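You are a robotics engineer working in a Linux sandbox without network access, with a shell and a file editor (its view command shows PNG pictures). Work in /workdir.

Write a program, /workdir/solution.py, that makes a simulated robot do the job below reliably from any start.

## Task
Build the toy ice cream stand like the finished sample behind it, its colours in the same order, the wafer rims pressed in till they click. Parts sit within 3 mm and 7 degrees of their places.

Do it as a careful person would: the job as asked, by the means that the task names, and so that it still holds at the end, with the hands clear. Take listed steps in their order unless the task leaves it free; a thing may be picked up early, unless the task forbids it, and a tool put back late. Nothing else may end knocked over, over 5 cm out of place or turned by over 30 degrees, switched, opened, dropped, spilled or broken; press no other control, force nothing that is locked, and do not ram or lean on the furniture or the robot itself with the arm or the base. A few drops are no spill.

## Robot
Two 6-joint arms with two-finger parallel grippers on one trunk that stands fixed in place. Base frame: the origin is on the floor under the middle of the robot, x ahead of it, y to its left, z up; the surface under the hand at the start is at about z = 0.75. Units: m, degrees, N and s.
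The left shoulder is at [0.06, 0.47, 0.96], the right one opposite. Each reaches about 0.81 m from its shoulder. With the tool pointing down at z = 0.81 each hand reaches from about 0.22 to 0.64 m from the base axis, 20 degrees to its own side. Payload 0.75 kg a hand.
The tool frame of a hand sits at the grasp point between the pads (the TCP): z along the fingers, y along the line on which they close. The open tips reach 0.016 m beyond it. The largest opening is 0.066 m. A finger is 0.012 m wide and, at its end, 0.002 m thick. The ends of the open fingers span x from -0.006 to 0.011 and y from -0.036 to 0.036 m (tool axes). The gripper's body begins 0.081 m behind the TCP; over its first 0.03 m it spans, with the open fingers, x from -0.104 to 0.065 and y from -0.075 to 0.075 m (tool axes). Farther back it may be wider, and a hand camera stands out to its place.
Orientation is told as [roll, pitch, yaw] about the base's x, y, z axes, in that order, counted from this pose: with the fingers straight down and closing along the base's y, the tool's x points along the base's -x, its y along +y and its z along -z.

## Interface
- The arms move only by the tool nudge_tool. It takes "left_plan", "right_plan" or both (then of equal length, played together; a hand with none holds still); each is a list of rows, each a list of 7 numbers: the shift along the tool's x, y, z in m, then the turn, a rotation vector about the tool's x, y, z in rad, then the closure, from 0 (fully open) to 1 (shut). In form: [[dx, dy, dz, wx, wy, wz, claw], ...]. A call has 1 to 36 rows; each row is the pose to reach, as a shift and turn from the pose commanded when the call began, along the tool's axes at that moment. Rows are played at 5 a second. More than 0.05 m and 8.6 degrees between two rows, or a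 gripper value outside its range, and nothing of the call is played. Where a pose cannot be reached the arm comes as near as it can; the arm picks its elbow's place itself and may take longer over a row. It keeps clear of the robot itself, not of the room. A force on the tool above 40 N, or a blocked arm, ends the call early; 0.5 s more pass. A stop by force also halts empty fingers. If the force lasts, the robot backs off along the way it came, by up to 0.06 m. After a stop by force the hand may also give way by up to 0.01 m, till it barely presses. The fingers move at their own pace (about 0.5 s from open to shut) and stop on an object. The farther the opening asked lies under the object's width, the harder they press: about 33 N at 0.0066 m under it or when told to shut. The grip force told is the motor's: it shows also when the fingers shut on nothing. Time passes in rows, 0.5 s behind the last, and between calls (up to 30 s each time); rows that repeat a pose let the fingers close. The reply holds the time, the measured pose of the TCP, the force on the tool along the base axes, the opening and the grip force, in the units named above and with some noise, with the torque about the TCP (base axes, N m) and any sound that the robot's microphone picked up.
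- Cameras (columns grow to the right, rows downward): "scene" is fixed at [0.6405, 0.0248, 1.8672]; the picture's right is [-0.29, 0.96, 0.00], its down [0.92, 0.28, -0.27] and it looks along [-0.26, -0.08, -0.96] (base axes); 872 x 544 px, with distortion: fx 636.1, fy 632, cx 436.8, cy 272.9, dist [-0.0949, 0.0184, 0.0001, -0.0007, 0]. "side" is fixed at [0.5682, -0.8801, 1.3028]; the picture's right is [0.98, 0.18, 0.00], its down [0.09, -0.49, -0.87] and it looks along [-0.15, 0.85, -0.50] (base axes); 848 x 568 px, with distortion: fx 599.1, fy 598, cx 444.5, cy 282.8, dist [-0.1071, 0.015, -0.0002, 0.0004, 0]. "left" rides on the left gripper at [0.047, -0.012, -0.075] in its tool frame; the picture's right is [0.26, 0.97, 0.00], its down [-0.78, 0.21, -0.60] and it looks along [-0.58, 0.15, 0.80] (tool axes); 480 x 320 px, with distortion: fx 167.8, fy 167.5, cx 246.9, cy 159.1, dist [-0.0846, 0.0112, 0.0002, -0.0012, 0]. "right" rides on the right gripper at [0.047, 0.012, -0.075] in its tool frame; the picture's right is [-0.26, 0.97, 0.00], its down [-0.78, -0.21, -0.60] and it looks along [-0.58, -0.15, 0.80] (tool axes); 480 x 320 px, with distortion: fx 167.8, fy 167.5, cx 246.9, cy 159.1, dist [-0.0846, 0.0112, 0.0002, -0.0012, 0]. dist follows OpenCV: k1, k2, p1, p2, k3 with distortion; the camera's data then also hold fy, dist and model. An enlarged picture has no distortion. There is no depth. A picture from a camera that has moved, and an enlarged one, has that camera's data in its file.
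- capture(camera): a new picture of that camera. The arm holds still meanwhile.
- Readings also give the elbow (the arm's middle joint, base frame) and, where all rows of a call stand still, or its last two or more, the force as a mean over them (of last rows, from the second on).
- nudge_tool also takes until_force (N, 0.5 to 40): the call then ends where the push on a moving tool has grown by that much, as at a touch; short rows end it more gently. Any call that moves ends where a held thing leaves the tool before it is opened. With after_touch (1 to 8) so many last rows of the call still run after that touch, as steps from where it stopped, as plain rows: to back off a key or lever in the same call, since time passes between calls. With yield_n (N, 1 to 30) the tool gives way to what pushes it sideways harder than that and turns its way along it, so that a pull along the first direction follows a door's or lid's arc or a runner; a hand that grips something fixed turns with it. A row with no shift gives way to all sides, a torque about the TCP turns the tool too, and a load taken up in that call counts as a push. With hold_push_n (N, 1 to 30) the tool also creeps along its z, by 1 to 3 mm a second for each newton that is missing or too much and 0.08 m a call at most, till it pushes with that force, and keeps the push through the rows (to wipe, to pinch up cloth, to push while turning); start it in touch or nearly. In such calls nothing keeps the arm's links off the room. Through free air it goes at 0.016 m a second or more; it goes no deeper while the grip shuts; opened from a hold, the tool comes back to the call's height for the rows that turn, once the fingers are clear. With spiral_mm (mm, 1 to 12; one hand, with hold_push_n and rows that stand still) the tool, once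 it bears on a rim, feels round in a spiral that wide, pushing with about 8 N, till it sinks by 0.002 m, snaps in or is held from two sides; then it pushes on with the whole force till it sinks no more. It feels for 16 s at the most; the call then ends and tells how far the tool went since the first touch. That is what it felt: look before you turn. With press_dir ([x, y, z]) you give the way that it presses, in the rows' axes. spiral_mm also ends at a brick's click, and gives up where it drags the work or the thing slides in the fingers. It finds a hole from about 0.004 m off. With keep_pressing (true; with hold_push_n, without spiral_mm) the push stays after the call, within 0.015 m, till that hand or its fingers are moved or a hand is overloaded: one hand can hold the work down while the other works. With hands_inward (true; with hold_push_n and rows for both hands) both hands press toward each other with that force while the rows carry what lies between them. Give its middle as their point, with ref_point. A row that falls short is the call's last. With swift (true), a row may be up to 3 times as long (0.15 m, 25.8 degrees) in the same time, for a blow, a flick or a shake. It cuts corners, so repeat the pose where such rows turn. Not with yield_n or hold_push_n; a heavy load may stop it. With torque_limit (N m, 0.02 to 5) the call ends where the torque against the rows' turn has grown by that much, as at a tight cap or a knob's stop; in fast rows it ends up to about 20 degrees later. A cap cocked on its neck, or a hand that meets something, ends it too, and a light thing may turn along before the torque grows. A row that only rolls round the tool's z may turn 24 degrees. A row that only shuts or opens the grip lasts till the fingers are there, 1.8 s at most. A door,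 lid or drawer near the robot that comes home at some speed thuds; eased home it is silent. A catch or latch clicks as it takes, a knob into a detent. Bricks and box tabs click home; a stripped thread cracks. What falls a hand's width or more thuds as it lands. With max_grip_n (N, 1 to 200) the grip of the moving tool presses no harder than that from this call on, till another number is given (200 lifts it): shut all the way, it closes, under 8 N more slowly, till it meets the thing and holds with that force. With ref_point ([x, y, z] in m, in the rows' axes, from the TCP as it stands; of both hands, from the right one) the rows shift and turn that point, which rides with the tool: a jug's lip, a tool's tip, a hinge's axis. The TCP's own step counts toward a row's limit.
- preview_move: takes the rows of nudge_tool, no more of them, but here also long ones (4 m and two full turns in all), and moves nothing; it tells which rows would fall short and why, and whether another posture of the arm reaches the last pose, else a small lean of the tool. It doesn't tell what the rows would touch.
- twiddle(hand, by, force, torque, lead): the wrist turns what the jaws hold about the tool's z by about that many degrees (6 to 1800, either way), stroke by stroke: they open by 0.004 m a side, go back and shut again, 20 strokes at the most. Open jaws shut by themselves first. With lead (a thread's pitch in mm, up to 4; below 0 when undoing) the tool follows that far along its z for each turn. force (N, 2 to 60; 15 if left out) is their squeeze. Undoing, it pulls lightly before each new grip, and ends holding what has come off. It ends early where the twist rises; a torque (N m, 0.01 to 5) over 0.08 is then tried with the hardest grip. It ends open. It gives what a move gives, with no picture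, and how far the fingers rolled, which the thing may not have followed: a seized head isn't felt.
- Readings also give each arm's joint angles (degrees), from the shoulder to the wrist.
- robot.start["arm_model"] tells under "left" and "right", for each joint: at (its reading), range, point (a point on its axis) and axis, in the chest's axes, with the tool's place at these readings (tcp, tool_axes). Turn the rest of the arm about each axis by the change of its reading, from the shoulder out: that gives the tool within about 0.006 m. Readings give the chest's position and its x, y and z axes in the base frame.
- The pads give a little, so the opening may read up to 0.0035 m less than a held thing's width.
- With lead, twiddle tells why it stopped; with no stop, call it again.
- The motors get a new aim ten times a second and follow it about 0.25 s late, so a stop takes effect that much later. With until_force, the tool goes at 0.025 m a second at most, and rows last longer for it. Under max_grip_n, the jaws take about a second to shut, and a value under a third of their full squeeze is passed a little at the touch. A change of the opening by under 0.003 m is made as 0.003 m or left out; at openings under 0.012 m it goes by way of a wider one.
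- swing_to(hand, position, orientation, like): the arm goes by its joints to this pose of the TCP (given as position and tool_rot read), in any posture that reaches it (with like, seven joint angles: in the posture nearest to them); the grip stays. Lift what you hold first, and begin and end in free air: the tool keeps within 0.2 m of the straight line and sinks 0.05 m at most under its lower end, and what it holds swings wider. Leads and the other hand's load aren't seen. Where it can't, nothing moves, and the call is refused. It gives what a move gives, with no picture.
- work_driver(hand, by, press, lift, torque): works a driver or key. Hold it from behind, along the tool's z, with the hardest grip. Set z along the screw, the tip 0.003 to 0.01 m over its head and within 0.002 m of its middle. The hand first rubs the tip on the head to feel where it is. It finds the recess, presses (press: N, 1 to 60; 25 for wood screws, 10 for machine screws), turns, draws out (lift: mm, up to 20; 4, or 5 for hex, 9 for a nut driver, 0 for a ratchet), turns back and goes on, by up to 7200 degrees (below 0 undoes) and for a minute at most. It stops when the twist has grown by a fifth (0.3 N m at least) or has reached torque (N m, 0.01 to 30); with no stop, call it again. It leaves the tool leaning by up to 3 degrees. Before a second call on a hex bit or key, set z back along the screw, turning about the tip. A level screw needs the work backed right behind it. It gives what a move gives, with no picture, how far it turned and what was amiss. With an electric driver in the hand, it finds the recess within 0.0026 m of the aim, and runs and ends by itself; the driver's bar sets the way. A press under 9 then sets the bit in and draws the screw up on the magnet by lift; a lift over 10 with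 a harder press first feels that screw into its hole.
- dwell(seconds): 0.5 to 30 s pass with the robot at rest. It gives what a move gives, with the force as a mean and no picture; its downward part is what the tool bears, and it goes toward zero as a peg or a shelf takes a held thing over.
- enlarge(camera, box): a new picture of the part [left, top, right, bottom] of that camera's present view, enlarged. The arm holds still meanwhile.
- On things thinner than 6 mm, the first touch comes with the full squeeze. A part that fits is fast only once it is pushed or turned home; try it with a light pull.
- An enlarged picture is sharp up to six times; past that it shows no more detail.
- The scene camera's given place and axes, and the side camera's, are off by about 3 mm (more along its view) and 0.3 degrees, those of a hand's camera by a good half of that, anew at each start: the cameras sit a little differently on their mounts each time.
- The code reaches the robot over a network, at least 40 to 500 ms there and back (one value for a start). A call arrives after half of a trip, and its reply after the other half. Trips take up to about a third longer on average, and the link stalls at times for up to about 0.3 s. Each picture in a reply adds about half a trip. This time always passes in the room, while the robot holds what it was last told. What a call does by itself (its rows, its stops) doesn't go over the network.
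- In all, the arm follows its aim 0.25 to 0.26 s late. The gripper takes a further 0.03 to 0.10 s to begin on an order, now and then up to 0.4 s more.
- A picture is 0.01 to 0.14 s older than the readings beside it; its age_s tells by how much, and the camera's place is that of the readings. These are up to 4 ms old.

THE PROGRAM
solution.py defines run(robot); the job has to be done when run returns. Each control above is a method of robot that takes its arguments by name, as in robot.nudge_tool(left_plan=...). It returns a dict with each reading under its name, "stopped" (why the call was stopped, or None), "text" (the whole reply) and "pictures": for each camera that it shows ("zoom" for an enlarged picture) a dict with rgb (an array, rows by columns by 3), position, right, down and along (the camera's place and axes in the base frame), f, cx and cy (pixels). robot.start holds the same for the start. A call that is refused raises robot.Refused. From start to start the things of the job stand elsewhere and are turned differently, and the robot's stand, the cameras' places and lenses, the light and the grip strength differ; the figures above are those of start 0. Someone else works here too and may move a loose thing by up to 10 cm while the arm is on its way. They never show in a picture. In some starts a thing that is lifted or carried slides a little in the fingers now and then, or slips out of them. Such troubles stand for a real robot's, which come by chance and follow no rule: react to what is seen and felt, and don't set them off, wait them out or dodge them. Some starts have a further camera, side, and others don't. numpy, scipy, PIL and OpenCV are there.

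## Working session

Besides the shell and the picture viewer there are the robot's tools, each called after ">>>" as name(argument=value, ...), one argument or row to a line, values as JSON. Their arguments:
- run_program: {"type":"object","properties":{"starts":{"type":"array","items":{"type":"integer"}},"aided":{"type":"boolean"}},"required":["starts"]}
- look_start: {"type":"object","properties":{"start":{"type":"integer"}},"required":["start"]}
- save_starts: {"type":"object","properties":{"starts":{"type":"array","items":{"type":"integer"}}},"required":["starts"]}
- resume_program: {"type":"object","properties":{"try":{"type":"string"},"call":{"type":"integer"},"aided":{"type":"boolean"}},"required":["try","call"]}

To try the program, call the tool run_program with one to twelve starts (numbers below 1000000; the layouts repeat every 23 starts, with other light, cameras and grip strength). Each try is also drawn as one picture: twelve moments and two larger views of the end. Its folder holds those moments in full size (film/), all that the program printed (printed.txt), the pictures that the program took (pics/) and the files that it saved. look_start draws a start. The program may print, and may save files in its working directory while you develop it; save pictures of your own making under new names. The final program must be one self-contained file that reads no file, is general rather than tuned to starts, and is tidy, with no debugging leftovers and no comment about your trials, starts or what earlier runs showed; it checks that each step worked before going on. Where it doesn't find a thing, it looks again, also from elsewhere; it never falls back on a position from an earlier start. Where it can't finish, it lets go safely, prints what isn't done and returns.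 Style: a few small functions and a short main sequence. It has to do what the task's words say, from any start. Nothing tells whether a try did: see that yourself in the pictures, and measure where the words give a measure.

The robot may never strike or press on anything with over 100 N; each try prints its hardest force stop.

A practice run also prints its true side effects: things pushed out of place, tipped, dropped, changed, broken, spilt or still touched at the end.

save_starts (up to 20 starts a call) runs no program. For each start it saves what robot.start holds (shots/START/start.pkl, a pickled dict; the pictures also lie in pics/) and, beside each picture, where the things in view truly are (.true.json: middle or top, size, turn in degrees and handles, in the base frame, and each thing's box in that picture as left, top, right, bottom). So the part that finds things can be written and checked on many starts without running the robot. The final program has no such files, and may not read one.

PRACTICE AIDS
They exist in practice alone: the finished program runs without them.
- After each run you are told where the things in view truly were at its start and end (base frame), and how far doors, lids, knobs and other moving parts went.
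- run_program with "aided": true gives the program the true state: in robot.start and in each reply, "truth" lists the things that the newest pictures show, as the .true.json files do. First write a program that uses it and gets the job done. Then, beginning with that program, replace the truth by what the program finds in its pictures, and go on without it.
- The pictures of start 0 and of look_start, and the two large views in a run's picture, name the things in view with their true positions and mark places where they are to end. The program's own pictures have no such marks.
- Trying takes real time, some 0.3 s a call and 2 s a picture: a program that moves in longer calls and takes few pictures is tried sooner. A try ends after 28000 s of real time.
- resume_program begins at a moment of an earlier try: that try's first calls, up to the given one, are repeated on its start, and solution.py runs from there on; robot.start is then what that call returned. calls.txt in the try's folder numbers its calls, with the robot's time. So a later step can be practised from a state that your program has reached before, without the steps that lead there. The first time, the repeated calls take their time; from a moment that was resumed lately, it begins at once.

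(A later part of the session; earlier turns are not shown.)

```bash
cd /workdir; ls runs | tail -8; grep -h "^G " runs/070_start*/log.txt | head -100; md5sum final_064.py solution.py
```

```text
067_start217
067_start218
067_start219
068_start218
069_start218
070_start218
070_start7
070_start76
G [ 69.    7.2  12.7   8.6 -88.9] w 48.7 [46.6 46.6 45.6] ok
G [ 69.   -6.5 -10.7   4.2  83.6] w 48.3 [] LOST the left arm was stopped: stopped in row
G [ 69.    1.9  15.5   5.5 -85.8] w 46.1 [44.9 44.9 43.9] ok
G [ 69.  -12.7 -17.9   5.3  47.9] w 48.0 [] LOST the fingers did not get the cone
G [ 69.  -18.   -6.3   4.4 -44.5] w 52.6 [] LOST the fingers did not get the cone
G [ 69.   -0.8  11.5   5.1 -82.5] w 46.8 [45.8 45.8 45.1] ok
G [69.   4.7 14.5  6.7 59.7] w 47.2 [] LOST the fingers did not get the cone
G [ 67.2  -6.8  13.4   5.8 -61.7] w 48.2 [44.5 44.5 43.7] ok
G [ 69.    5.8   6.8   6.3 -59. ] w 48.9 [47.2 47.2 46.3] ok
G [ 64.6  24.4 -10.4   8.8  71. ] w 52.5 [51.7 51.7 50.6] ok
G [ 64.3 -21.  -12.5   7.9 -40.3] w 51.9 [49.7 49.7 49. ] ok
G [ 69.  -15.8  -8.8   5.3  97.1] w 52.0 [] LOST the left arm was stopped: stopped in row
G [ 69.  -11.1 -16.9   9.4  83.9] w 49.3 [44.3 44.3 43.4] ok
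G [ 69.   18.6  12.8   7.  -23.6] w 51.9 [50.2 50.2 49.1] ok
G [ 69.   10.9 -12.    5.1 103.1] w 49.3 [47.5 47.5 46.4] ok
G [ 69.   -0.8  -7.2   4.4 -77.9] w 47.4 [46.8] LOST a move was refused: row 5 steps farther 
G [ 69.  -18.   -8.3   6.1 108.5] w 52.4 [47.2 47.2 46.1] ok
G [ 69.  -15.3   8.    8.4  60.2] w 52.0 [47.5 47.5 46.4] ok
G [ 69.   28.9 -14.9   9.3 -69.7] w 52.3 [51.5 51.5 50.6] ok
G [ 69.   19.  -14.2   5.2  90.4] w 51.4 [50.6 50.4 46.3] ok
G [ 69.  -27.8  10.9   4.4 -93.9] w 53.0 [52.9 52.9 52. ] ok
G [ 69.  -26.3   6.9   6.2  52.5] w 53.5 [53.6 53.6 52.7] ok
G [ 69.   23.6   9.    5.  -81.5] w 53.1 [50.8 50.8 50. ] ok
G [ 69.  -29.5   8.9   5.8  97.3] w 53.3 [53.6 53.6 52.4] ok
G [  69.   -18.7    9.3    4.7 -110.4] w 52.4 [51.7 51.7 50.6] ok
G [ 49.4 -26.8 -13.2   6.5 101.8] w 45.7 [31.1 31.1 30.4] ok
G [ 55.9 -20.9   7.6   5.8 106.3] w 48.2 [41.4 41.4 40.5] ok
G [  46.4  -18.7  -17.2    5.8 -104.6] w 43.2 [40.9 40.7 40. ] ok
G [ 69.    3.7   7.1   6.4 -67.8] w 48.3 [46.4 46.4 45.6] ok
G [69.  -0.7 -9.   8.5 68.1] w 47.1 [46.4 46.4 45.2] ok
G [ 63.  -21.1  -8.9   4.8 102.3] w 51.8 [51.9 51.9 50.7] ok
G [  57.1   24.7  -12.2    7.7 -112.7] w 51.2 [] LOST the left arm was stopped: stopped in row
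G [57.9 24.4 -7.4  6.9 92.1] w 51.5 [46.8 46.8 45.6] ok
G [ 69.  -19.9  10.1   6.5  76.7] w 52.5 [51.5 51.5 50.3] ok
G [ 48.6  19.2  17.7   4.8 -64.8] w 49.4 [46.8 46.8 46. ] LOST the left arm was stopped: stopped in row
G [ 54.4   0.2  14.3   7.9 -80. ] w 45.4 [42.1 42.1 41.3] ok
G [60.  -6.5  7.6  9.2 83. ] w 48.0 [45.6 44.9 44.1] ok
G [69.  -7.6 17.8  4.9 53.6] w 45.8 [] LOST the fingers did not get the cone
G [ 69.   21.5   6.4   5.5 -73. ] w 53.2 [52.3 52.3  0. ] LOST gone
G [ 69.   11.7 -15.    4.3 -77.4] w 49.0 [45.2] LOST a move was refused: row 5 steps farther 
G [ 69.  -23.3 -10.7   5.   75.9] w 52.8 [51.5 51.5 50.7] ok
G [ 69.  -27.2 -16.7   5.3 -51.4] w 51.8 [51.9] LOST the left arm was stopped: stopped in row
G [69.  20.5 12.5  7.4 79. ] w 52.2 [50.7 50.7 49.9] ok
G [ 69.    4.1  16.4   7.9 -33.2] w 46.1 [44.9 44.9 43.7] ok
G [ 45.1  21.7  13.3   6.5 -86.3] w 43.6 [35.1 35.1 33.1] ok
G [  69.    -7.4  -16.     8.6 -109.7] w 48.0 [45.2 45.2 44.5] ok
G [ 69.  -19.2 -12.3   9.7 114. ] w 52.1 [48.8 48.8 47.6] ok
G [  57.8  -16.9   12.1    6.6 -100.3] w 50.3 [39.8 39.4 38.6] ok
G [ 69.  -28.9 -13.5   5.6  62.5] w 52.6 [] LOST the fingers did not get the cone
G [ 69.  -28.1  12.5   4.9  54.6] w 52.8 [] LOST the fingers did not get the cone
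G [ 69.   22.9 -11.    5.6 106.7] w 52.7 [51.5 51.5] LOST the left arm was stopped: stopped in row
G [ 69.    8.1  -6.8   5.8 -55.8] w 49.5 [45.6 45.6 44.9] ok
G [ 69.   19.4 -14.7   6.8 -63.2] w 51.6 [] LOST the left arm was stopped: stopped in row
G [69.  17.6 10.   6.1 89.3] w 52.2 [49.9 49.9 49.1] ok
G [ 69.   26.8 -14.5   4.2 -56.6] w 52.3 [] LOST the fingers did not get the cone
G [ 59.4 -17.8 -11.5   5.1 108.1] w 49.7 [48.8 48.8 44.9] ok
G [ 54.5  22.7 -16.    5.8  70.2] w 50.5 [49.1 49.1 48.4] ok
G [  69.    -2.1  -10.3    8.8 -105.7] w 47.4 [46.4 46.4 45.2] ok
G [ 49.5  24.7  17.5   4.3 -72. ] w 48.6 [40.2 40.2 39.8] ok
G [69.  12.3 17.9  5.6 95.5] w 47.9 [44.9 44.9 44.1] ok
G [ 67.4  24.6 -14.8   8.5 -97.1] w 52.2 [51.5 51.5 50.3] ok
G [ 56.4  19.7   8.3   4.6 -92.6] w 49.2 [38.6 38.6 38.2] ok
ae500354b51c0be453631b369b226673  final_064.py
b51a4416498f52725afce857f656952f  solution.py
```

```bash
cd /workdir; cat dev/x13.py; wc -l src/*.py
```

```text
def experiment(robot):
    world=World(robot); world.begin(); rng=np.random.default_rng(int(robot.start['left_position'][2]*1e5)); out=[]
    def refind():
        for a in world.arms: a.load=None; world.park(a)
        world.view=world.camera.look(world.things()); world.loose=[t for t in world.loose if t.kind!='cone' or world.still_there([t])]; world.find_missing(world.view)
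    for n in range(34):
        try:
            cones=[t for t in world.loose if t.kind=='cone' and 60<tilt_of(t.T)/DEG<80]; found=None
            for _ in range(4000):
                cone=cones[rng.integers(len(cones))]; arm=world.arms[rng.integers(2)]
                fig=np.array([0,rng.choice([69,69,rng.uniform(45,69)]),rng.uniform(-30,30),rng.uniform(6,18)*rng.choice([-1,1]),rng.uniform(4,10),rng.uniform(-115,115)])
                T=cone.T@sides_of('cone')[rng.integers(6)]
                if effort(arm,T[None]@grip_pose(*fig),'cone',50,world.room(cone))[0]>3: continue
                grip=Grip('cone',fig,0,False)
                if grip.fits and cheapest(arm,T[None]@grip.G,'cone',grip.opening,world.room(cone))[0]<7: found=1; break
            if not found: break
            grip.force=7; gaps=[]
            try:
                pick(world,cone,arm,grip,T@grip.G); gaps.append(arm.gap); P=arm.T
                for force in (7,15):
                    arm.grip(0,force); arm.move(above(P,.04)@pose(rz(25*DEG))); arm.move(P); arm.read(SPY.dwell(seconds=4)); gaps.append(arm.gap)
                    if arm.gap<.015: raise Failed('gone')
                arm.move(above(P,-LIFT['cone']+.004)); res='ok'
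            except Failed as e: res='LOST '+str(e)[:40]
            out.append(f'G {fig[1:]} w {grip.width*1000:.1f} {np.array(gaps)*1000} {res}'); print(out[-1])
            arm.grip(grip.opening*MM); arm.load=None; let_go(arm)
            if cone in world.loose: world.loose.remove(cone)
            refind()
        except TROUBLES as e: print('Trying',e); refind()
    88 src/geo0.py
    62 src/kin0.py
  2053 src/lib.py
   289 src/p1_geometry.py
   263 src/p2_pictures.py
   231 src/p3_arm.py
   235 src/p4_finding.py
    58 src/p5_calibration.py
   255 src/p6_planning.py
   255 src/p7_world.py
   467 src/p8_job.py
  4256 total
```

```bash
cd /workdir; cp final_064.py solution.py; cat src/p6_planning.py
```

```text
# ---------------------------------------------------------------- planning

# How each part is usually held.  The grip's offset along the part's x, its height, its heading and its skew; how far
# the fingertips reach past the contact, best first (mm and degrees); a cost.
GRIPS = {
    'pillar': [(0, 48, 0, 0, (9,), 0), (0, 48, 30, 0, (9, 5), 4)],
    'deck': [(x, 5, 0, 0, (3.5, 2, .5, -1, -2.5), abs(x) / 10) for x in (0, -34, 34, -68, 68, -92, 92)],
    'cone': [(0, 69, 0, 0, (10,), 0), (0, 69, 30, 0, (10,), 2.5), (0, 45, 0, 0, (7,), 4), (0, 45, 30, 0, (7,), 6), (0, 25, 30, 0, (5,), 8)],
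    'rim': [(0, 12.7, 0, 0, (8, 5, 2), 0), (0, 12.7, 0, 0, (-1, -3), 5)],
    'scoop': [(0, 26, 0, 0, (7,), 0)],
}
# How it can be held at a pinch: the least and the most of the same five figures.
PINCHES = {
    'pillar': [(0, 15, -30, 0, 3), (0, 58, 30, 0, 9)],
    'deck': [(-104, 5, -8, 0, -2.5), (104, 5, 8, 0, 3.5)],
    'cone': [(0, 16, -30, -22, 2), (0, 69, 30, 22, 10)],
    'rim': [(0, 12.7, -30, -6, 1), (0, 12.7, 30, 6, 8)],
    'scoop': [(0, 25, -8, -45, 2), (0, 30, 8, 45, 8)],
}
LIKE_SIDES = {'pillar': 6, 'deck': 2, 'cone': 6, 'rim': 6, 'scoop': 24}
LIFT = {'pillar': .035, 'deck': .035, 'cone': .066, 'rim': .03, 'scoop': .035}
PAD_X, OFF_TABLE, BACK_OFF, FAR, PUSH = 2.5 * MM, 1.2 * MM, .055, .03, .04
PLATFORM_X, PLATFORM_Z = .188, .843   # the robot's own platform, with the margin that it keeps to that
MOVE_COST, TIP_COST = 8, 4
SETTLES = {'cone': (40, 105), 'rim': (0, 83)}   # from these tilts a part that is let go settles as such parts lie
SCOOP_ON_SIDE = 114
DECK_ON_END = twist(np.array([0, 0, 0, 0, 80 * DEG, 0]), np.array([122 * MM, 0, 0]))


def sides_of(kind):
    """The turns about its own axis that leave a part as it is."""
    return pose(rz(np.arange(LIKE_SIDES[kind]) * 2 * np.pi / LIKE_SIDES[kind]))


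def grip_pose(offset, height, heading, skew, bite, lean):
    """The tool's pose in the frame of the part."""
    R = rz(heading * DEG) @ rx(skew * DEG) @ ry(lean * DEG) @ DOWN
    contact = np.stack(np.broadcast_arrays(offset, 0, height), -1) * MM
    return pose(R, contact) @ pose(p=np.multiply.outer(bite * MM - TIP, UP) - [PAD_X, 0, 0])


class Grip:
    """A way to hold a part: the tool's pose G in its frame, its width there, the opening (mm) to come with,
    and the force to hold it with: a cone's taper would shoot it out of a hard grip."""

    def __init__(self, kind, figures, cost, usual=True):
        self.figures, self.G, self.cost, self.usual = figures, grip_pose(*figures), cost, usual
        self.force = 15 if kind == 'cone' else 200
        points = apply(inv(self.G), SHAPES[kind].points) - [PAD_X, 0, TIP]
        beside = np.maximum(np.abs(points[:, 0]) - 6 * MM + .2 * points[:, 2], points[:, 2])
        held, near = (points[beside <= max(beside.min(), margin)] for margin in (0, 3 * MM))
        self.G, self.width = self.G @ shift(y=(held[:, 1].min() + held[:, 1].max()) / 2), np.ptp(held[:, 1])
        self.opening = min(int(max(self.width / MM + 9.5, np.ptp(near[:, 1]) / MM + 7)), 65)
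        skin, on_pads = apply(inv(self.G), SHAPES[kind].skin), held[held[:, 2] > -20 * MM, 1]
        self.fits = (len(on_pads) > 0 and np.ptp(on_pads) > max(self.width - 1 * MM, 10 * MM)
                     and min(solid.distance(skin).min() for solid in hand_shape(self.opening)) > 2 * MM)


@functools.cache
def grips_of(kind):
    grips = [Grip(kind, (*where, bite, lean), cost + .25 * (bites[0] - bite))
             for *where, bites, cost in GRIPS[kind] for bite in bites for lean in range(-170, 181, 10)]
    return [grip for grip in grips if grip.fits]


class Place:
    """A pose for a part, on the table or on a support that may still be moved; rest is the place that it settles into."""

    def __init__(self, support, T, rest=None):
        self.support, self.offset, self.rest = support, inv(support.T) @ T if support else T, rest or self

    @property
    def T(self):
        return self.support.T @ self.offset if self.support else self.offset


class Room:
    """What a hand has to keep clear of."""

    def __init__(self, things, clutter=np.zeros((0, 3)), wall=np.inf):
        self.things, self.wall = things, wall
        edge = np.linspace((PLATFORM_X, -.62, PLATFORM_Z), (PLATFORM_X, .62, PLATFORM_Z), 200)
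        self.points = np.vstack([apply(t.T, t.shape.skin) for t in things] + [clutter, edge])

    def off_furniture(self, points):
        x, z = points[..., 0], points[..., 2]
        return np.minimum(np.minimum(z - TABLE, self.wall - x), np.maximum(x - PLATFORM_X, z - PLATFORM_Z)).min(-1)

    def clearance(self, solids, poses):
        """How near the solids come to any of the things at each of these poses, up to FAR."""
        if len(poses) > 12:
            return np.concatenate([self.clearance(solids, poses[i:i + 12]) for i in range(0, len(poses), 12)])
        corners = apply(poses, np.vstack([s.corners for s in solids]))
        low, high = corners.min((0, 1)) - FAR, corners.max((0, 1)) + FAR
        points = apply(inv(poses), self.points[((self.points > low) & (self.points < high)).all(1)])
        least = np.full(len(poses), FAR)
        for solid in solids:
            i, j = np.nonzero(np.square(points - solid.middle).sum(2) < (solid.radius + FAR) ** 2)
            np.minimum.at(least, i, solid.distance(points[i, j]))
        for thing in self.things:
            i, j = np.nonzero(np.square(corners - thing.middle).sum(2) < (thing.shape.radius + FAR) ** 2)
            if len(i):
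                np.minimum.at(least, i, thing.shape.distance(apply(inv(thing.T), corners[i, j])))
        return least

    def off_forearm(self, arm, q):
        elbow, wrist, _ = links(q)
        along = arm.shoulder + np.linspace(elbow, wrist, 7).reshape(-1, 3)
        return cdist(along, self.points[self.points[:, 2] > along[:, 2].min() - .08]).min(initial=1) - .045


def way_in(T, lift):
    """Tool poses on the two ways to and from T: along the fingers and from straight above."""
    T = T[..., None, :, :]
    return np.concatenate([T @ pose(p=np.outer([0, .2, .5, 1], -UP * BACK_OFF)), above(T, np.array([.25, .55, 1]) * lift)], -3)


def effort(arm, T, kind, openings, room):
    """How awkward each of the tool poses T is for the arm; infinite where it is out of the question."""
    cost, lean, openings = np.full(len(T), np.inf), np.pi - tilt_of(T), np.broadcast_to(openings, len(T))
    groups = [np.flatnonzero((openings == opening) & (lean < 72 * DEG)) for opening in set(openings)]
    for i in (group[first:first + 2000] for group in groups for first in range(0, len(group), 2000)):
        q = arm.joints(way_in(T[i], LIFT[kind])[:, [0, 3, 6]])
        floor = room.off_furniture(apply(T[i], hand_corners(openings[i[0]])))
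        fine = in_range(q).all(1) & (np.ptp(q, axis=1).max(1) < 50 * DEG) & (floor > OFF_TABLE)
        strains = [lean[i] / 40, (q[:, :, 1].max(1) - 64 * DEG) / 3, (50 * DEG - q[:, :, 2].min(1)) / 14, (30 * DEG - q[:, :, 4].min(1)) / 14]
        cost[i] = np.where(fine, np.square(np.maximum(strains, 0) / DEG).sum(0) + (lean[i] / (55 * DEG)) ** 6, np.inf)
    return cost


def crowding(arm, T, kind, opening, room):
    """The cost of coming near other things on the way to and from the tool pose T."""
    free = min(room.clearance(hand_shape(opening), way_in(T, LIFT[kind])).min(), room.off_forearm(arm, arm.joints(T)))
    return 16 * MM / (max(free, 0) + 1 * MM) + 3 * max(0, 1 - free / MM) if free > -3 * MM else np.inf


def cheapest(arm, tools, kind, openings, room):
    """The least cost of these tool poses, and which of them has it."""
    cost, best, openings = effort(arm, tools, kind, openings, room), (np.inf, None), np.broadcast_to(openings, len(tools))
    for i in np.argsort(cost):
        if cost[i] < best[0]:
            best = min(best, (cost[i] + crowding(arm, tools[i], kind, openings[i], room), i), key=lambda pair: pair[0])
    return best


def tools_at(poses, kind, grips):
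    """The tool's pose for each pose of a part, each grip and each side; and the opening for each."""
    tools = np.array(poses)[:, None, None] @ sides_of(kind) @ np.array([grip.G for grip in grips])[:, None]
    return tools, np.broadcast_to([[grip.opening] for grip in grips], tools.shape[:3]).ravel()


def easiest_pick(arms, thing, room):
    tools, openings = tools_at([thing.T], thing.kind, grips_of(thing.kind))
    return min(cheapest(arm, tools.reshape(-1, 4, 4), thing.kind, openings, room)[0] for arm in arms)


def improvised(arm, thing, room):
    """Grips for a part that lies too awkwardly for the usual ones: many are drawn, and the best are varied."""
    def reachable(draws, sides):
        return itertools.compress(zip(draws, sides), effort(arm, sides @ grip_pose(*draws.T), kind, 30, room) < np.inf)

    kind, best = thing.kind, []
    low, high = np.c_[PINCHES[kind], [-180, 180]]
    batches = ((CHANCE.uniform(low, high, (30000, 6)), CHANCE.choice(thing.T @ sides_of(kind), 30000)) for _ in range(20))
    trials = itertools.chain.from_iterable(itertools.starmap(reachable, batches))
    for scatter in (.1, .06, .04, .02, 0):
        for figures, side in itertools.islice(trials, 150 if best else 500):
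            skew, bite = figures[3:5]
            grip = Grip(kind, figures, 6 + (skew / 12) ** 2 + .4 * (high[4] - bite), usual=False)
            if grip.fits:
                best.append((grip.cost + cheapest(arm, side[None] @ grip.G, kind, grip.opening, room)[0], grip, side))
        best = sorted((trial for trial in best if trial[0] < np.inf), key=lambda trial: trial[0])[:8]
        if not best:
            break
        draws, sides = np.array([grip.figures for _, grip, _ in best] * 200), np.array([side for *_, side in best] * 200)
        trials = reachable(np.clip(draws + scatter * CHANCE.normal(size=draws.shape) * np.minimum(high - low, 100), low, high), sides)
    return [grip for _, grip, _ in best]


def route(arms, thing, goals, stations, room, doubt, direct=True, more_grips=()):
    """The cheapest way to get a part to one of the goals, by way of stations if need be or if it may not go direct.

    Returns its cost and its first move: the part, the arm, its grip, its pose at the part, and the place to take it to."""
    kind, grips, places = thing.kind, [*grips_of(thing.kind), *more_grips], [Place(None, thing.T), *goals, *stations]
    tools, openings = tools_at([place.T for place in places], kind, grips)
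    cost = np.stack([effort(arm, tools.reshape(-1, 4, 4), kind, openings, room).reshape(tools.shape[:3]) for arm in arms], 1)
    cost[0] += doubt * CHANCE.random(cost.shape[1:]) * 2
    cost[[place.support is not None for place in places], :, len(grips_of(kind)):] = np.inf
    tops = np.array([apply(place.T, thing.shape.corners)[:, 2].max() for place in places])
    cost += np.where(tools[..., 2, 3] < tops[:, None, None] - .065, np.inf, 0)[:, None]
    rests = np.array([places.index(place.rest) for place in places])
    per_move, least, checked = np.tile([MOVE_COST + g.cost for g in grips], len(arms)), cost.min(3), set()
    while True:
        C = least.reshape(len(places), -1)
        to_go, plans = np.r_[np.inf, np.zeros(len(goals)), np.full(len(stations), np.inf)], []
        for first in (False, False, True):
            onward = C + to_go[:, None]
            if first and not direct:
                onward[:1 + len(goals)] = np.inf
            whole = C + onward.min(0) + per_move
            plans.append((whole.argmin(1), onward.argmin(0)))
            to_go[1:] = (np.minimum(to_go, whole.min(1))[rests] + TIP_COST * (rests != range(len(rests))))[1:]
        if whole[0].min() == np.inf:
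            return np.inf, None
        at, stops = 0, []
        for best_grip, best_place in reversed(plans):
            if not 0 < at <= len(goals):
                a, g = divmod(best_grip[at], len(grips))
                to = best_place[best_grip[at]]
                stops += [(place, a, g, cost[place, a, g].argmin()) for place in (at, to)]
                at = rests[to]
        unchecked = set(stops) - checked
        if not unchecked:
            (_, a, g, side), (to, *_) = stops[:2]
            return whole[0].min(), (thing, arms[a], grips[g], tools[0, g, side], places[to])
        for place, a, g, side in unchecked:
            cost[place, a, g, side] += crowding(arms[a], tools[place, g, side], kind, grips[g].opening, room)
            least[place, a, g] = cost[place, a, g].min()
        checked |= unchecked


def best_release(arm, places, room):
    """The best of the places for the part as it sits in the fingers, turned to its best side, or None.
    If need be, a place on the table is raised a little."""
    for rise in (0, 4 * MM, 9 * MM, 20 * MM)[:1 if places[0].support else None]:
        turned = [Place(place.support, above(place.T, rise) @ side) for place in places for side in sides_of(arm.load.kind)]
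        _, best = cheapest(arm, np.array([place.T for place in turned]) @ inv(arm.load.T), arm.load.kind, arm.hold.opening, room)
        if best is not None:
            return turned[best]
    return None


def clear_way(arm, goal, room):
    """The legs of a way by the joints to goal, raised as far as it takes to keep clear of things."""
    def margin(path):
        T = arm.tool_at(path)
        movers = [(hand_shape(round(arm.gap / MM)), T)] + ([(arm.load.shape.solids, T @ arm.load.T)] if arm.load else [])
        return np.min([np.minimum(room.clearance(solids, poses), room.off_furniture(apply(poses, np.vstack([s.corners for s in solids]))))
                       for solids, poses in movers], 0)

    ends, best = margin(np.array([arm.q, goal])), (-np.inf, None)
    for first, last in sorted(itertools.product((0, 5, 11, 20, 32), repeat=2), key=sum):
        stops = [arm.q, arm.q - np.eye(6)[1] * first * DEG, goal - np.eye(6)[1] * last * DEG, goal]
        legs = [joint_line(a, b) for a, b in zip(stops, stops[1:]) if np.abs(a - b).max() > TINY]
        path = np.vstack([np.linspace(a, b, 3)[1:] for a, b in itertools.pairwise(np.vstack([arm.q, *legs]))] or [goal])
        tips = arm.tool_at(path)[:, :3, 3]
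        wanted = np.min([np.full(len(path), .025), *(end - 2 * MM + .3 * norm(tips - arm.tool_at(q)[:3, 3])
                                                     for end, q in zip(ends, (arm.q, goal)))], 0)
        short = min((margin(path) - wanted).min(), room.off_forearm(arm, path), 0)
        best = max(best, (short - .03 * MM * (first + last), legs), key=lambda way: way[0])
        if short == 0:
            break
    return best[1]
```

```bash
cd /workdir; cat src/p8_job.py
```

```text
# ---------------------------------------------------------------- picking and placing

ENTRY = {'pillar': 16 * MM, 'deck': 16 * MM, 'cone': 20 * MM, 'rim': 14 * MM, 'scoop': 18 * MM}
SOCKET_DEPTH, RIM_TOP, PRESS_GAP = 12 * MM, 17 * MM, 30


def refit(world, guide, views, near, riders=()):
    """Corrects the pose of things that stand together from these views, if the first of them shows them."""
    found, share, far_off = tracked(guide, views, near, 2 * near, world.things(*guide))
    if share < (.55 if far_off else .35):
        return False
    move_along({*guide, *riders}, found[0].T @ inv(guide[0].T))
    return True


def refit_support(world, support, view):
    guide, riders = (world.top, world.stand) if support is world.base else ([support], [])
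    in_sight = border_found(guide, view, world.things(*guide))[1] > 20
    return in_sight and refit(world, guide, [view], spread(1.5, .1, .02, 1), riders)


def swung(arm, view, others):
    """The best fit for a held part that may have slid, or swung about the line between the pads."""
    frame, trials = arm.T @ shift(PAD_X, 0, TIP - 8 * MM), []
    how_far = np.array([4, .5, 4, 1, 8, 1] if arm.hold.usual else [8, 3, 8, 12, 10, 12]) * MM_AND_DEG
    for swing in frame @ pose(ry(np.arange(-90, 91, 15) * DEG)) @ inv(frame):
        part = arm.load.at(swing @ arm.T @ arm.taken)
        part.T = rough_align([part], view, frame, how_far, others, tries=300) @ part.T
        trials.append(part.at(align([part], [view], frame, how_far, others, (8, 6, 4, 3, 2, 1.5))[0] @ part.T))
    return max(trials, key=lambda part: edges_found(part, [view], others))


def in_hand(world, arm):
    """Checks that the part is still held, and corrects its pose in the tool's frame.  Returns the view past it."""
    if not arm.holding:
        raise Failed(f'the {arm.load.kind} is not in the fingers')
    view, others, kind = arm.look(world.things()), world.things(), arm.load.kind
    wobble, pitch = 1 if arm.hold.usual else 4, 8 if kind == 'rim' else 2
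    near, far = np.array([[1.5, .5, 1.5, wobble, pitch, wobble], [6, .5, 6, wobble, 12, wobble]]) * MM_AND_DEG
    (part,), share, slid = tracked([arm.load.at(arm.T @ arm.taken)], [view], near, far, others, arm.T[:3, :3])
    if share < .75 and kind != 'scoop':
        other = swung(arm, view, others)
        if edges_found(other, [view], others) > edges_found(part, [view], others) + .12:
            part, share, slid = other, edges_found(other, [view], others), True
    if share < (.25 if kind == 'scoop' else .4):
        raise Failed(f'the {kind} does not sit in the fingers as it should')
    arm.load.T = inv(arm.T) @ part.T
    if slid:
        arm.taken = arm.load.T
    view.blind |= cv2.dilate(view.paint(part.shape.solids, part.T), np.ones((5, 5)))
    return view


def check_attitude(world, thing, views):
    """From above it is hard to tell how high a part lies, and which way up a scoop is; the hand's views tell."""
    others = world.things(thing)
    if thing.kind == 'scoop' and len(views) > 2:
        other, _ = identify(Arm.zoom(views[0], thing.middle, .05), ['scoop'], thing.colour, thing.middle, others, views[1:])
    else:
        other = propped(thing, views[::-1], others)
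    differs = norm(other.middle - thing.middle) > 4 * MM or tilt_of(inv(thing.T) @ other.T) > 10 * DEG
    if differs and edges_found(other, views[:-1], others) > edges_found(thing, views[:-1], others) + .08:
        thing.T = other.T
        raise Failed(f'the {thing.kind} lies otherwise than it seemed')


def pick(world, thing, arm, grip, T):
    """Takes the part with the tool at T, or as far from T as the part turns out to be from where it seemed."""
    G, spot, views = inv(thing.T) @ T, thing.middle, [world.close_up(thing)]
    arm.grip(grip.opening * MM)
    world.travel(arm, arm.joints(T @ shift(z=-BACK_OFF)))
    for distance in (BACK_OFF, .024):
        arm.settle(thing.T @ G @ shift(z=-distance), 3 * MM)
        views.insert(0, arm.look(world.things()))
        if not refit(world, [thing], views, leeway(thing)):
            world.loose.remove(thing)
            raise Failed(f'the {thing.kind} is not where it was')
        if norm(thing.middle - spot) > 12 * MM:
            raise Failed(f'the {thing.kind} has been moved')
        check_attitude(world, thing, views)
    if world.take_on(thing, views[-1]):
        return let_go(arm)
    lowest = apply(thing.T @ G, hand_corners(grip.opening))[:, 2].min()
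    T = above(thing.T @ G, max(0, TABLE + OFF_TABLE - lowest))
    arm.move(T @ shift(z=-3 * MM), .005)
    arm.settle(T, 1.5 * MM, tries=5)
    for force in (7, grip.force):
        arm.grip(0, force)
    if not max(grip.width - (14 if thing.kind == 'cone' else 7) * MM, 5 * MM) < arm.gap < grip.width + 5 * MM:
        arm.grip(grip.opening * MM)
        raise Failed(f'the fingers did not get the {thing.kind}')
    world.loose.remove(thing)
    off = untwist(inv(arm.T) @ thing.T @ G) * [1, 0, 1, 0, 1, 0]
    arm.taken, arm.hold = twist(off) @ inv(G), grip
    arm.load = thing.at(arm.taken)
    arm.move(above(arm.T, LIFT[thing.kind]), .006)
    in_hand(world, arm)


def bring(world, arm, places):
    """Carries the held part to above the best of the places.  Returns that place, or None if it reaches none."""
    place = best_release(arm, places, world.room())
    if place:
        hover = above(place.T, LIFT[arm.load.kind]) @ inv(arm.load.T)
        world.travel(arm, arm.joints(hover))
        arm.settle(hover, 3 * MM)
    return place


def sight(world, arm, support):
    """Looks at the held part and at what it is to go on; from aside, if the part itself hides that."""
    hover, view = arm.T, in_hand(world, arm)
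    if support is None or refit_support(world, support, view):
        return
    for aside in (.07, .13):
        world.travel(arm, arm.joints(shift(-aside, 0, .3 * aside) @ hover))
        if refit_support(world, support, in_hand(world, arm)):
            return world.travel(arm, arm.joints(hover))
    raise Failed(f'the {support.kind} is not where it was')


def lower(arm, T):
    """Sets the held part down at T, with a light push."""
    tool, foot = T @ inv(arm.load.T), arm.load.T[:3, 3]
    arm.line_up(above(tool, ENTRY[arm.load.kind]), foot)
    arm.slide(above(tool, -1 * MM), -1.5 * UP, foot)


def step_in(arm, T, attempt):
    """Works the held pillar into its socket: tilted, its low side first, along the line in which the arm is stiff."""
    def tool(side, ahead, up, tilt):
        edge = above(T, SOCKET_DEPTH + up * MM) @ side @ shift(y=(12 + ahead) * MM)
        return edge @ pose(rx(-tilt * DEG)) @ shift(y=-12 * MM) @ inv(side) @ inv(arm.load.T)

    outward, foot = unit((T[:3, 3] - arm.shoulder) * [1, 1, 0]), arm.load.T[:3, 3]
    sides = sorted(sides_of('pillar'), key=lambda side: -abs((T @ side)[:3, 1] @ outward + .05))
    reach = [arm.joints(np.array([tool(side, -5, 8, 12), tool(side, 1.5, -3, 12)])) for side in sides]
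    sides = [side for side, q in zip(sides, reach) if in_range(q).all() and q[:, 2].min() > 38 * DEG][:2]
    if not sides:
        return lower(arm, T)
    side = sides[attempt % len(sides)]
    arm.line_up(tool(side, -5, 4, 12), foot)
    for ahead, up, tilt, push in ((-5, -2.5, 12, 1.5), (1.5, -3, 12, 1.5), (.5, -6, 4, 3)):
        arm.slide(tool(side, ahead, up, tilt), -push * UP, foot)
    if arm.carried.T[2, 3] < T[2, 3] + SOCKET_DEPTH - 1 * MM:
        arm.slide(tool(side, 0, -13, 0), -3 * UP, foot)


def seat(world, arm, place):
    """Brings the held part into the place and checks that it sits there."""
    kind, support = arm.load.kind, place.support
    for attempt in range(4):
        turned = bring(world, arm, [place])
        if not turned:
            raise Failed(f'the {kind} cannot be put in its place the way it is held')
        before = arm.load.T
        sight(world, arm, support)
        if apart(before, arm.load.T)[1] > 8 * DEG:
            continue
        if support is world.base and kind == 'pillar':
            step_in(arm, turned.T, attempt)
        else:
            lower(arm, turned.T)
        view = in_hand(world, arm)
        if support:
            refit_support(world, support, view)
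        if arm.carried.sits_at(turned.T, 7 * MM if support else .02, 6 * MM if support and kind != 'cone' else .012):
            return
        arm.slide(above(arm.T, 1 * MM))
        arm.move(above(arm.T, LIFT[kind]), .006)
    raise Failed(f'the {kind} does not go in')


def lay_down(world, arm, place):
    """Stands the deck on one end and lays it down, letting it swing between the fingers while the hand rights itself."""
    if not (turned := bring(world, arm, [place])):
        raise Failed('the deck cannot be turned over the way it is held')
    lower(arm, turned.T)
    deck, pinch = arm.carried, shift(PAD_X, 0, TIP - 5 * MM)
    corners, start, share = apply(deck.T, deck.shape.corners), arm.T @ pinch, np.linspace(0, 1, 25)[1:, None]
    foot, axis = corners[np.argsort(corners[:, 2])[:2]].mean(0), unit(np.cross(deck.T[:3, 2], UP))
    arc = foot + turn(axis * share * (tilt_of(deck.T) - 3 * DEG)) @ (start[:3, 3] - foot)
    paths = [pose(turn(-axis * share ** 2 * back * DEG) @ start[:3, :3], arc) @ inv(pinch) for back in range(30, 91, 10)]
    costs = [sum(cheapest(arm, T[None], 'deck', arm.hold.opening, world.room())[0] for T in path[5::6]) for path in paths]
    if min(costs) < np.inf:
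        arm.grip(0, 7)
        with contextlib.suppress(Failed):
            arm.follow(arm.joints(paths[np.argmin(costs)]))


def let_go(arm):
    """Opens the fingers and draws the hand back."""
    if arm.strain.any():
        arm.slide(arm.T)
    if arm.load:
        arm.grip(arm.hold.opening * MM)
    arm.load = None
    way = arm.joints(between(arm.T, arm.T @ shift(z=-BACK_OFF), .008))
    arm.follow(way[in_range(way)])


def put(world, arm, place):
    """Sets the held part in the place, draws the hand back and looks where the part has come to rest."""
    if arm.load.kind == 'deck' and place.rest is not place:
        lay_down(world, arm, place)
    else:
        seat(world, arm, place)
    thing = arm.carried
    let_go(arm)
    world.loose.append(thing)
    view = arm.look(world.things())
    world.park(arm)
    close_up = world.close_up(thing)
    seen = refit(world, [thing], [view, close_up], spread(2, 2, 3, 3))
    if place.support is world.base:
        refit_support(world, world.base, view)
        if not (seen and world.take_on(thing, close_up)):
            raise Failed(f'the {thing.kind} does not sit in its place')


def fingertips_on(world, rim):
    """The best way to put the fingertips on a rim: the arm, its tool's pose, and the point of it that touches."""
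    room, options = world.room(rim), []
    for arm, lean in itertools.product(world.arms, np.arange(-50, 51, 10) * DEG):
        tip = np.array([PAD_X - np.sign(lean) * 8 * MM, 0, TIP])
        tools = above(rim.T, RIM_TOP) @ sides_of('scoop') @ pose(ry(lean) @ DOWN) @ shift(*-tip)
        cost, best = cheapest(arm, tools, 'rim', PRESS_GAP, room)
        options += [(cost + norm(arm.T[:3, 3] - rim.middle) * 3, arm, tools[best], tip)] if cost < np.inf else []
    if not options:
        raise Failed('no hand reaches the rim to press it')
    return min(options, key=lambda option: option[0])[1:]


def press_home(world, slot):
    """Presses a rim into its cone with the fingertips till it clicks."""
    rim = world.built['rim', slot]
    arm, T, tip = fingertips_on(world, rim)
    G, heard = inv(rim.T) @ T, ''
    arm.grip(PRESS_GAP * MM)
    world.travel(arm, arm.joints(above(T, LIFT['rim'])))
    if not refit_support(world, world.base, arm.look(world.things())):
        raise Failed('the stand is not where it was')
    T = rim.T @ G
    arm.line_up(above(T, 7 * MM), tip)
    for force in (3, 10, 15, 20, 25, 30, 0):
        if not heard or not force:
            arm.slide(T, -force * UP, tip)
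            heard += ''.join(word for word in ('snap', 'click') if word in str(arm.reply.get('heard')))
    arm.move(above(T, LIFT['rim']), .006)
    world.presses[slot] += 1
    if not heard:
        raise Failed('the rim did not click')
    world.clicked.add(slot)


def read_label(world):
    """The sample's label faces the robot.  A base that shows its blank side instead gets the colours the other way round."""
    def marks():
        across, up = np.meshgrid(np.arange(-50, 51, 2), np.arange(4, 13, 2))
        return apply(world.base.T, np.stack([across.ravel(), np.full(across.size, -46), up.ravel()], 1) * MM), across.ravel()

    (points, across), room, options = marks(), world.room(), []
    for arm, heading, lean, distance in itertools.product(world.arms, range(50, 131, 20), (0, 15, 30), (.16, .2)):
        tool = world.base.T @ pose(rz(heading * DEG) @ ry(-lean * DEG) @ DOWN, (0, -46 * MM, 8 * MM)) @ shift(*-apply(arm.mount, distance * UP))
        if not hidden(points, apply(tool, arm.mount[:3, 3]), world.things(world.base), 2 * MM).any():
            options.append((cheapest(arm, tool[None], 'rim', 66, room)[0] + abs(heading - 90) / 10 - lean / 10 + 30 * distance, arm, tool))
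    cost, arm, tool = min(options, key=lambda option: option[0], default=(np.inf, None, None))
    if cost < np.inf:
        arm.grip(OPENING)
        world.travel(arm, arm.joints(tool))
        view = arm.look(world.things())
        if not refit_support(world, world.base, view):
            raise Failed('the stand is not where it was')
        red, green, _ = view.lookup(view.rgb, view.project(marks()[0])).T
        tint = np.log(green / red)
        if tint[np.abs(across) < 15].mean() - np.median(tint[np.abs(across) > 28]) < .06:
            world.flavours = {slot: world.flavours[-slot] for slot in world.flavours}
    world.label_read = True


def free_hand(world, arm):
    """After a mishap: sets down on the table what the hand still holds, and draws the hand back."""
    if arm.holding:
        arm.slide(above(arm.T, 1 * MM))
        thing = arm.carried
        for attitude in (rx(LYING[thing.kind][0][0] * DEG), thing.T[:3, :3]):
            place = bring(world, arm, world.free_spots(thing, attitude))
            if place:
                lower(arm, place.T)
                break
    if arm.load or not world.parked(arm):
        let_go(arm)


# ---------------------------------------------------------------- the job

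def lies_over(thing, other):
    """Whether the other would meet the thing if it were lifted."""
    lifted = above(other.T, np.array([.006, .02, .035]))
    return thing.middle[2] > other.middle[2] and Room([thing]).clearance(other.shape.solids, lifted).min() < -2 * MM


def walled_in(world, thing):
    """Whether the stand will be in the way when the part's turn comes."""
    stand = world.finished(before=thing.kind)
    if Room(stand).clearance(thing.shape.solids, above(thing.T, np.array([0, .02, .035]))).min() < 6 * MM:
        return True
    room = Room(world.sample + [world.base] + stand)
    return norm(thing.middle - world.base.middle) < .25 and easiest_pick(world.arms, thing, room) > 14


def routes(world, thing, slots, doubt, direct=True):
    """The cheapest route for the part to each of the slots.  Stations and improvised grips are only tried as need be."""
    def plan(stations=(), grips=()):
        found = [route(world.arms, thing, [world.place(thing.kind, slot)], stations, room, doubt, direct, grips) for slot in slots]
        return found, [cost for cost, _ in found]

    room = world.room(thing)
    found, costs = plan()
    if max(costs) > 2.5 * MOVE_COST:
        stations = world.stations(thing)
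        found, costs = plan(stations)
        if min(costs) > 3 * MOVE_COST and (min(costs) == np.inf or easiest_pick(world.arms, thing, room) > 6):
            found, costs = plan(stations, [grip for arm in world.arms for grip in improvised(arm, thing, room)])
    return found


def set_aside(world, thing, doubt):
    """The move that takes a part to a station from which it can go on well."""
    return min(routes(world, thing, world.slots_for(thing), doubt, direct=False), key=lambda found: found[0])[1]


def build_on(world, parts, slots, doubt):
    """The hardest move of the best way to share these parts out among the slots."""
    found = {}
    for thing in parts:
        own = [slot for slot in slots if slot in world.slots_for(thing)]
        found.update(zip(itertools.product([thing], own), routes(world, thing, own, doubt)) if own else ())
    costs = np.array([[min(found.get((thing, slot), [np.inf])[0], 999) for slot in slots] for thing in parts])
    chosen = [found[parts[i], slots[j]] for i, j in zip(*linear_sum_assignment(costs)) if costs[i, j] < 999]
    return max(chosen, key=lambda r: r[0], default=(0, None))[1]


def moves(world, doubt):
    """Moves that would get on with the job, or None where there is no way; the most pressing first."""
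    parts = [t for t in world.loose if t.kind in GRIPS]
    for kind, slots in world.open_places():
        due = [t for t in parts if t.kind == kind]
        for thing in parts:
            if thing not in due and (any(lies_over(thing, t) for t in due) or walled_in(world, thing)):
                yield set_aside(world, thing, doubt)
        free = [t for t in due if not any(lies_over(other, t) for other in parts)]
        if free:
            yield build_on(world, free, slots, doubt)
            for thing in parts:
                if thing not in due and any(Room([t]).clearance(thing.shape.solids, thing.T[None]) < FAR for t in free):
                    yield set_aside(world, thing, doubt)


def distance_off(world, thing):
    return min(norm(thing.middle - arm.shoulder) for arm in world.arms)


def better_spots(world, thing, room):
    """The shifts along the table that would bring a part within easier reach, best first."""
    def awkwardness(part):
        return min(easiest_pick(world.arms, part, room), 30) + 200 * distance_off(world, part)

    level = turn(np.cross(thing.T[:3, 2], UP) * thing.T[2, 2] * (thing.kind == 'deck')) @ thing.T[:3, :3]
    ways = PUSH * rz(np.arange(0, 360, 15) * DEG)[:, :, 0]
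    poses = np.array([resting(thing.kind, level, thing.middle + way) for way in ways])
    free = (room.clearance(thing.shape.solids, poses) > 3 * MM) & (poses[:, 0, 3] > table_front(world.sample) + .05)
    costs = np.array([awkwardness(thing.at(T)) for T in poses[free]])
    return ways[free][np.argsort(costs)][np.sort(costs) < awkwardness(thing) - 2]


def pushes(world, parts):
    """For parts that no grip can get: an arm, and the poses between which its shut fingertips push one to a better spot."""
    for thing in parts:
        room, whole, skin = world.room(thing), world.room(), apply(thing.T, thing.shape.skin)
        for way, arm in itertools.product(better_spots(world, thing, room), world.arms):
            back = skin[np.abs((skin - thing.middle) @ unit(np.cross(UP, way))) < 15 * MM]
            back = back[back @ unit(way) < (back @ unit(way)).min() + 6 * MM]
            heading, lean, roll = CHANCE.uniform(0, [360, 62, 360], (8000, 3)).T * DEG
            starts = pose(rz(heading) @ ry(lean) @ DOWN @ rz(roll), CHANCE.choice(back, 8000) - .2 * way) @ shift(-PAD_X, 0, -TIP)
            ends = pose(p=np.outer([0, 1.2], way)) @ starts[:, None]
            ends = ends[effort(arm, ends[:, 1], 'rim', 0, room) < np.inf][:500]
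            for i, obstacles in enumerate((whole, room)):
                ends = ends[obstacles.clearance(hand_shape(0), ends[:, i]) > 2 * MM] if len(ends) else ends
            if (best := cheapest(arm, ends[:, 0], 'rim', 0, whole)[1]) is not None:
                yield arm, ends[best]


def shove(world, arm, ends):
    start, end = ends
    arm.grip(0, 7)
    world.travel(arm, arm.joints(above(start, LIFT['rim'])))
    for T in (start, end, above(end, LIFT['rim'])):
        arm.move(T, .004)
    raise Failed('a part had to be pushed to where it can be gripped')


def next_step(world, doubt):
    """Does the next thing that the job needs."""
    parts, due = [t for t in world.loose if t.kind in GRIPS], dict(world.open_places())
    far_off = (t for t in parts if distance_off(world, t) > .74 and not set_aside(world, t, 0))
    if world.to_press():
        press_home(world, world.to_press()[0])
    elif push := next(pushes(world, far_off), None):
        shove(world, *push)
    elif 'scoop' in due and not world.label_read:
        read_label(world)
    elif move := next(filter(None, moves(world, doubt)), None):
        thing, arm, grip, T, place = move
        pick(world, thing, arm, grip, T)
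        if arm.load:
            put(world, arm, place)
    elif not any(world.take_on(thing) for thing in parts):
        if not (push := next(pushes(world, [t for t in parts if t.kind in due]), None)):
            raise Failed('no part that is needed is found within reach')
        shove(world, *push)


def clear_hands(world):
    for arm in world.arms:
        free_hand(world, arm)
        world.park(arm)


def build(world):
    """Works step by step, with a look from above after each.  After several setbacks all parts are found
    afresh, and there is more chance in the choice of a grip."""
    setbacks, doubt = 0, 0.0
    for _ in range(70):
        try:
            clear_hands(world)
            world.survey(afresh=setbacks in (3, 5, 7))
            if not world.undone():
                return
            next_step(world, doubt)
            setbacks, doubt = 0, doubt / 2
        except TROUBLES as trouble:
            print('Trying again:', trouble)
            setbacks, doubt = setbacks + 1, doubt + 1
        if setbacks > 7:
            return


def managed(step, world):
    """Whether the step worked within three tries."""
    for _ in range(3):
        try:
            step(world)
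            return True
        except TROUBLES as trouble:
            print('Trying again:', trouble)
    return False


def run(robot):
    world = World(robot)
    if managed(World.begin, world):
        build(world)
        managed(clear_hands, world)
    print('Not done: ' + ', '.join(world.undone()) if world.undone() else 'The stand is built.')
```

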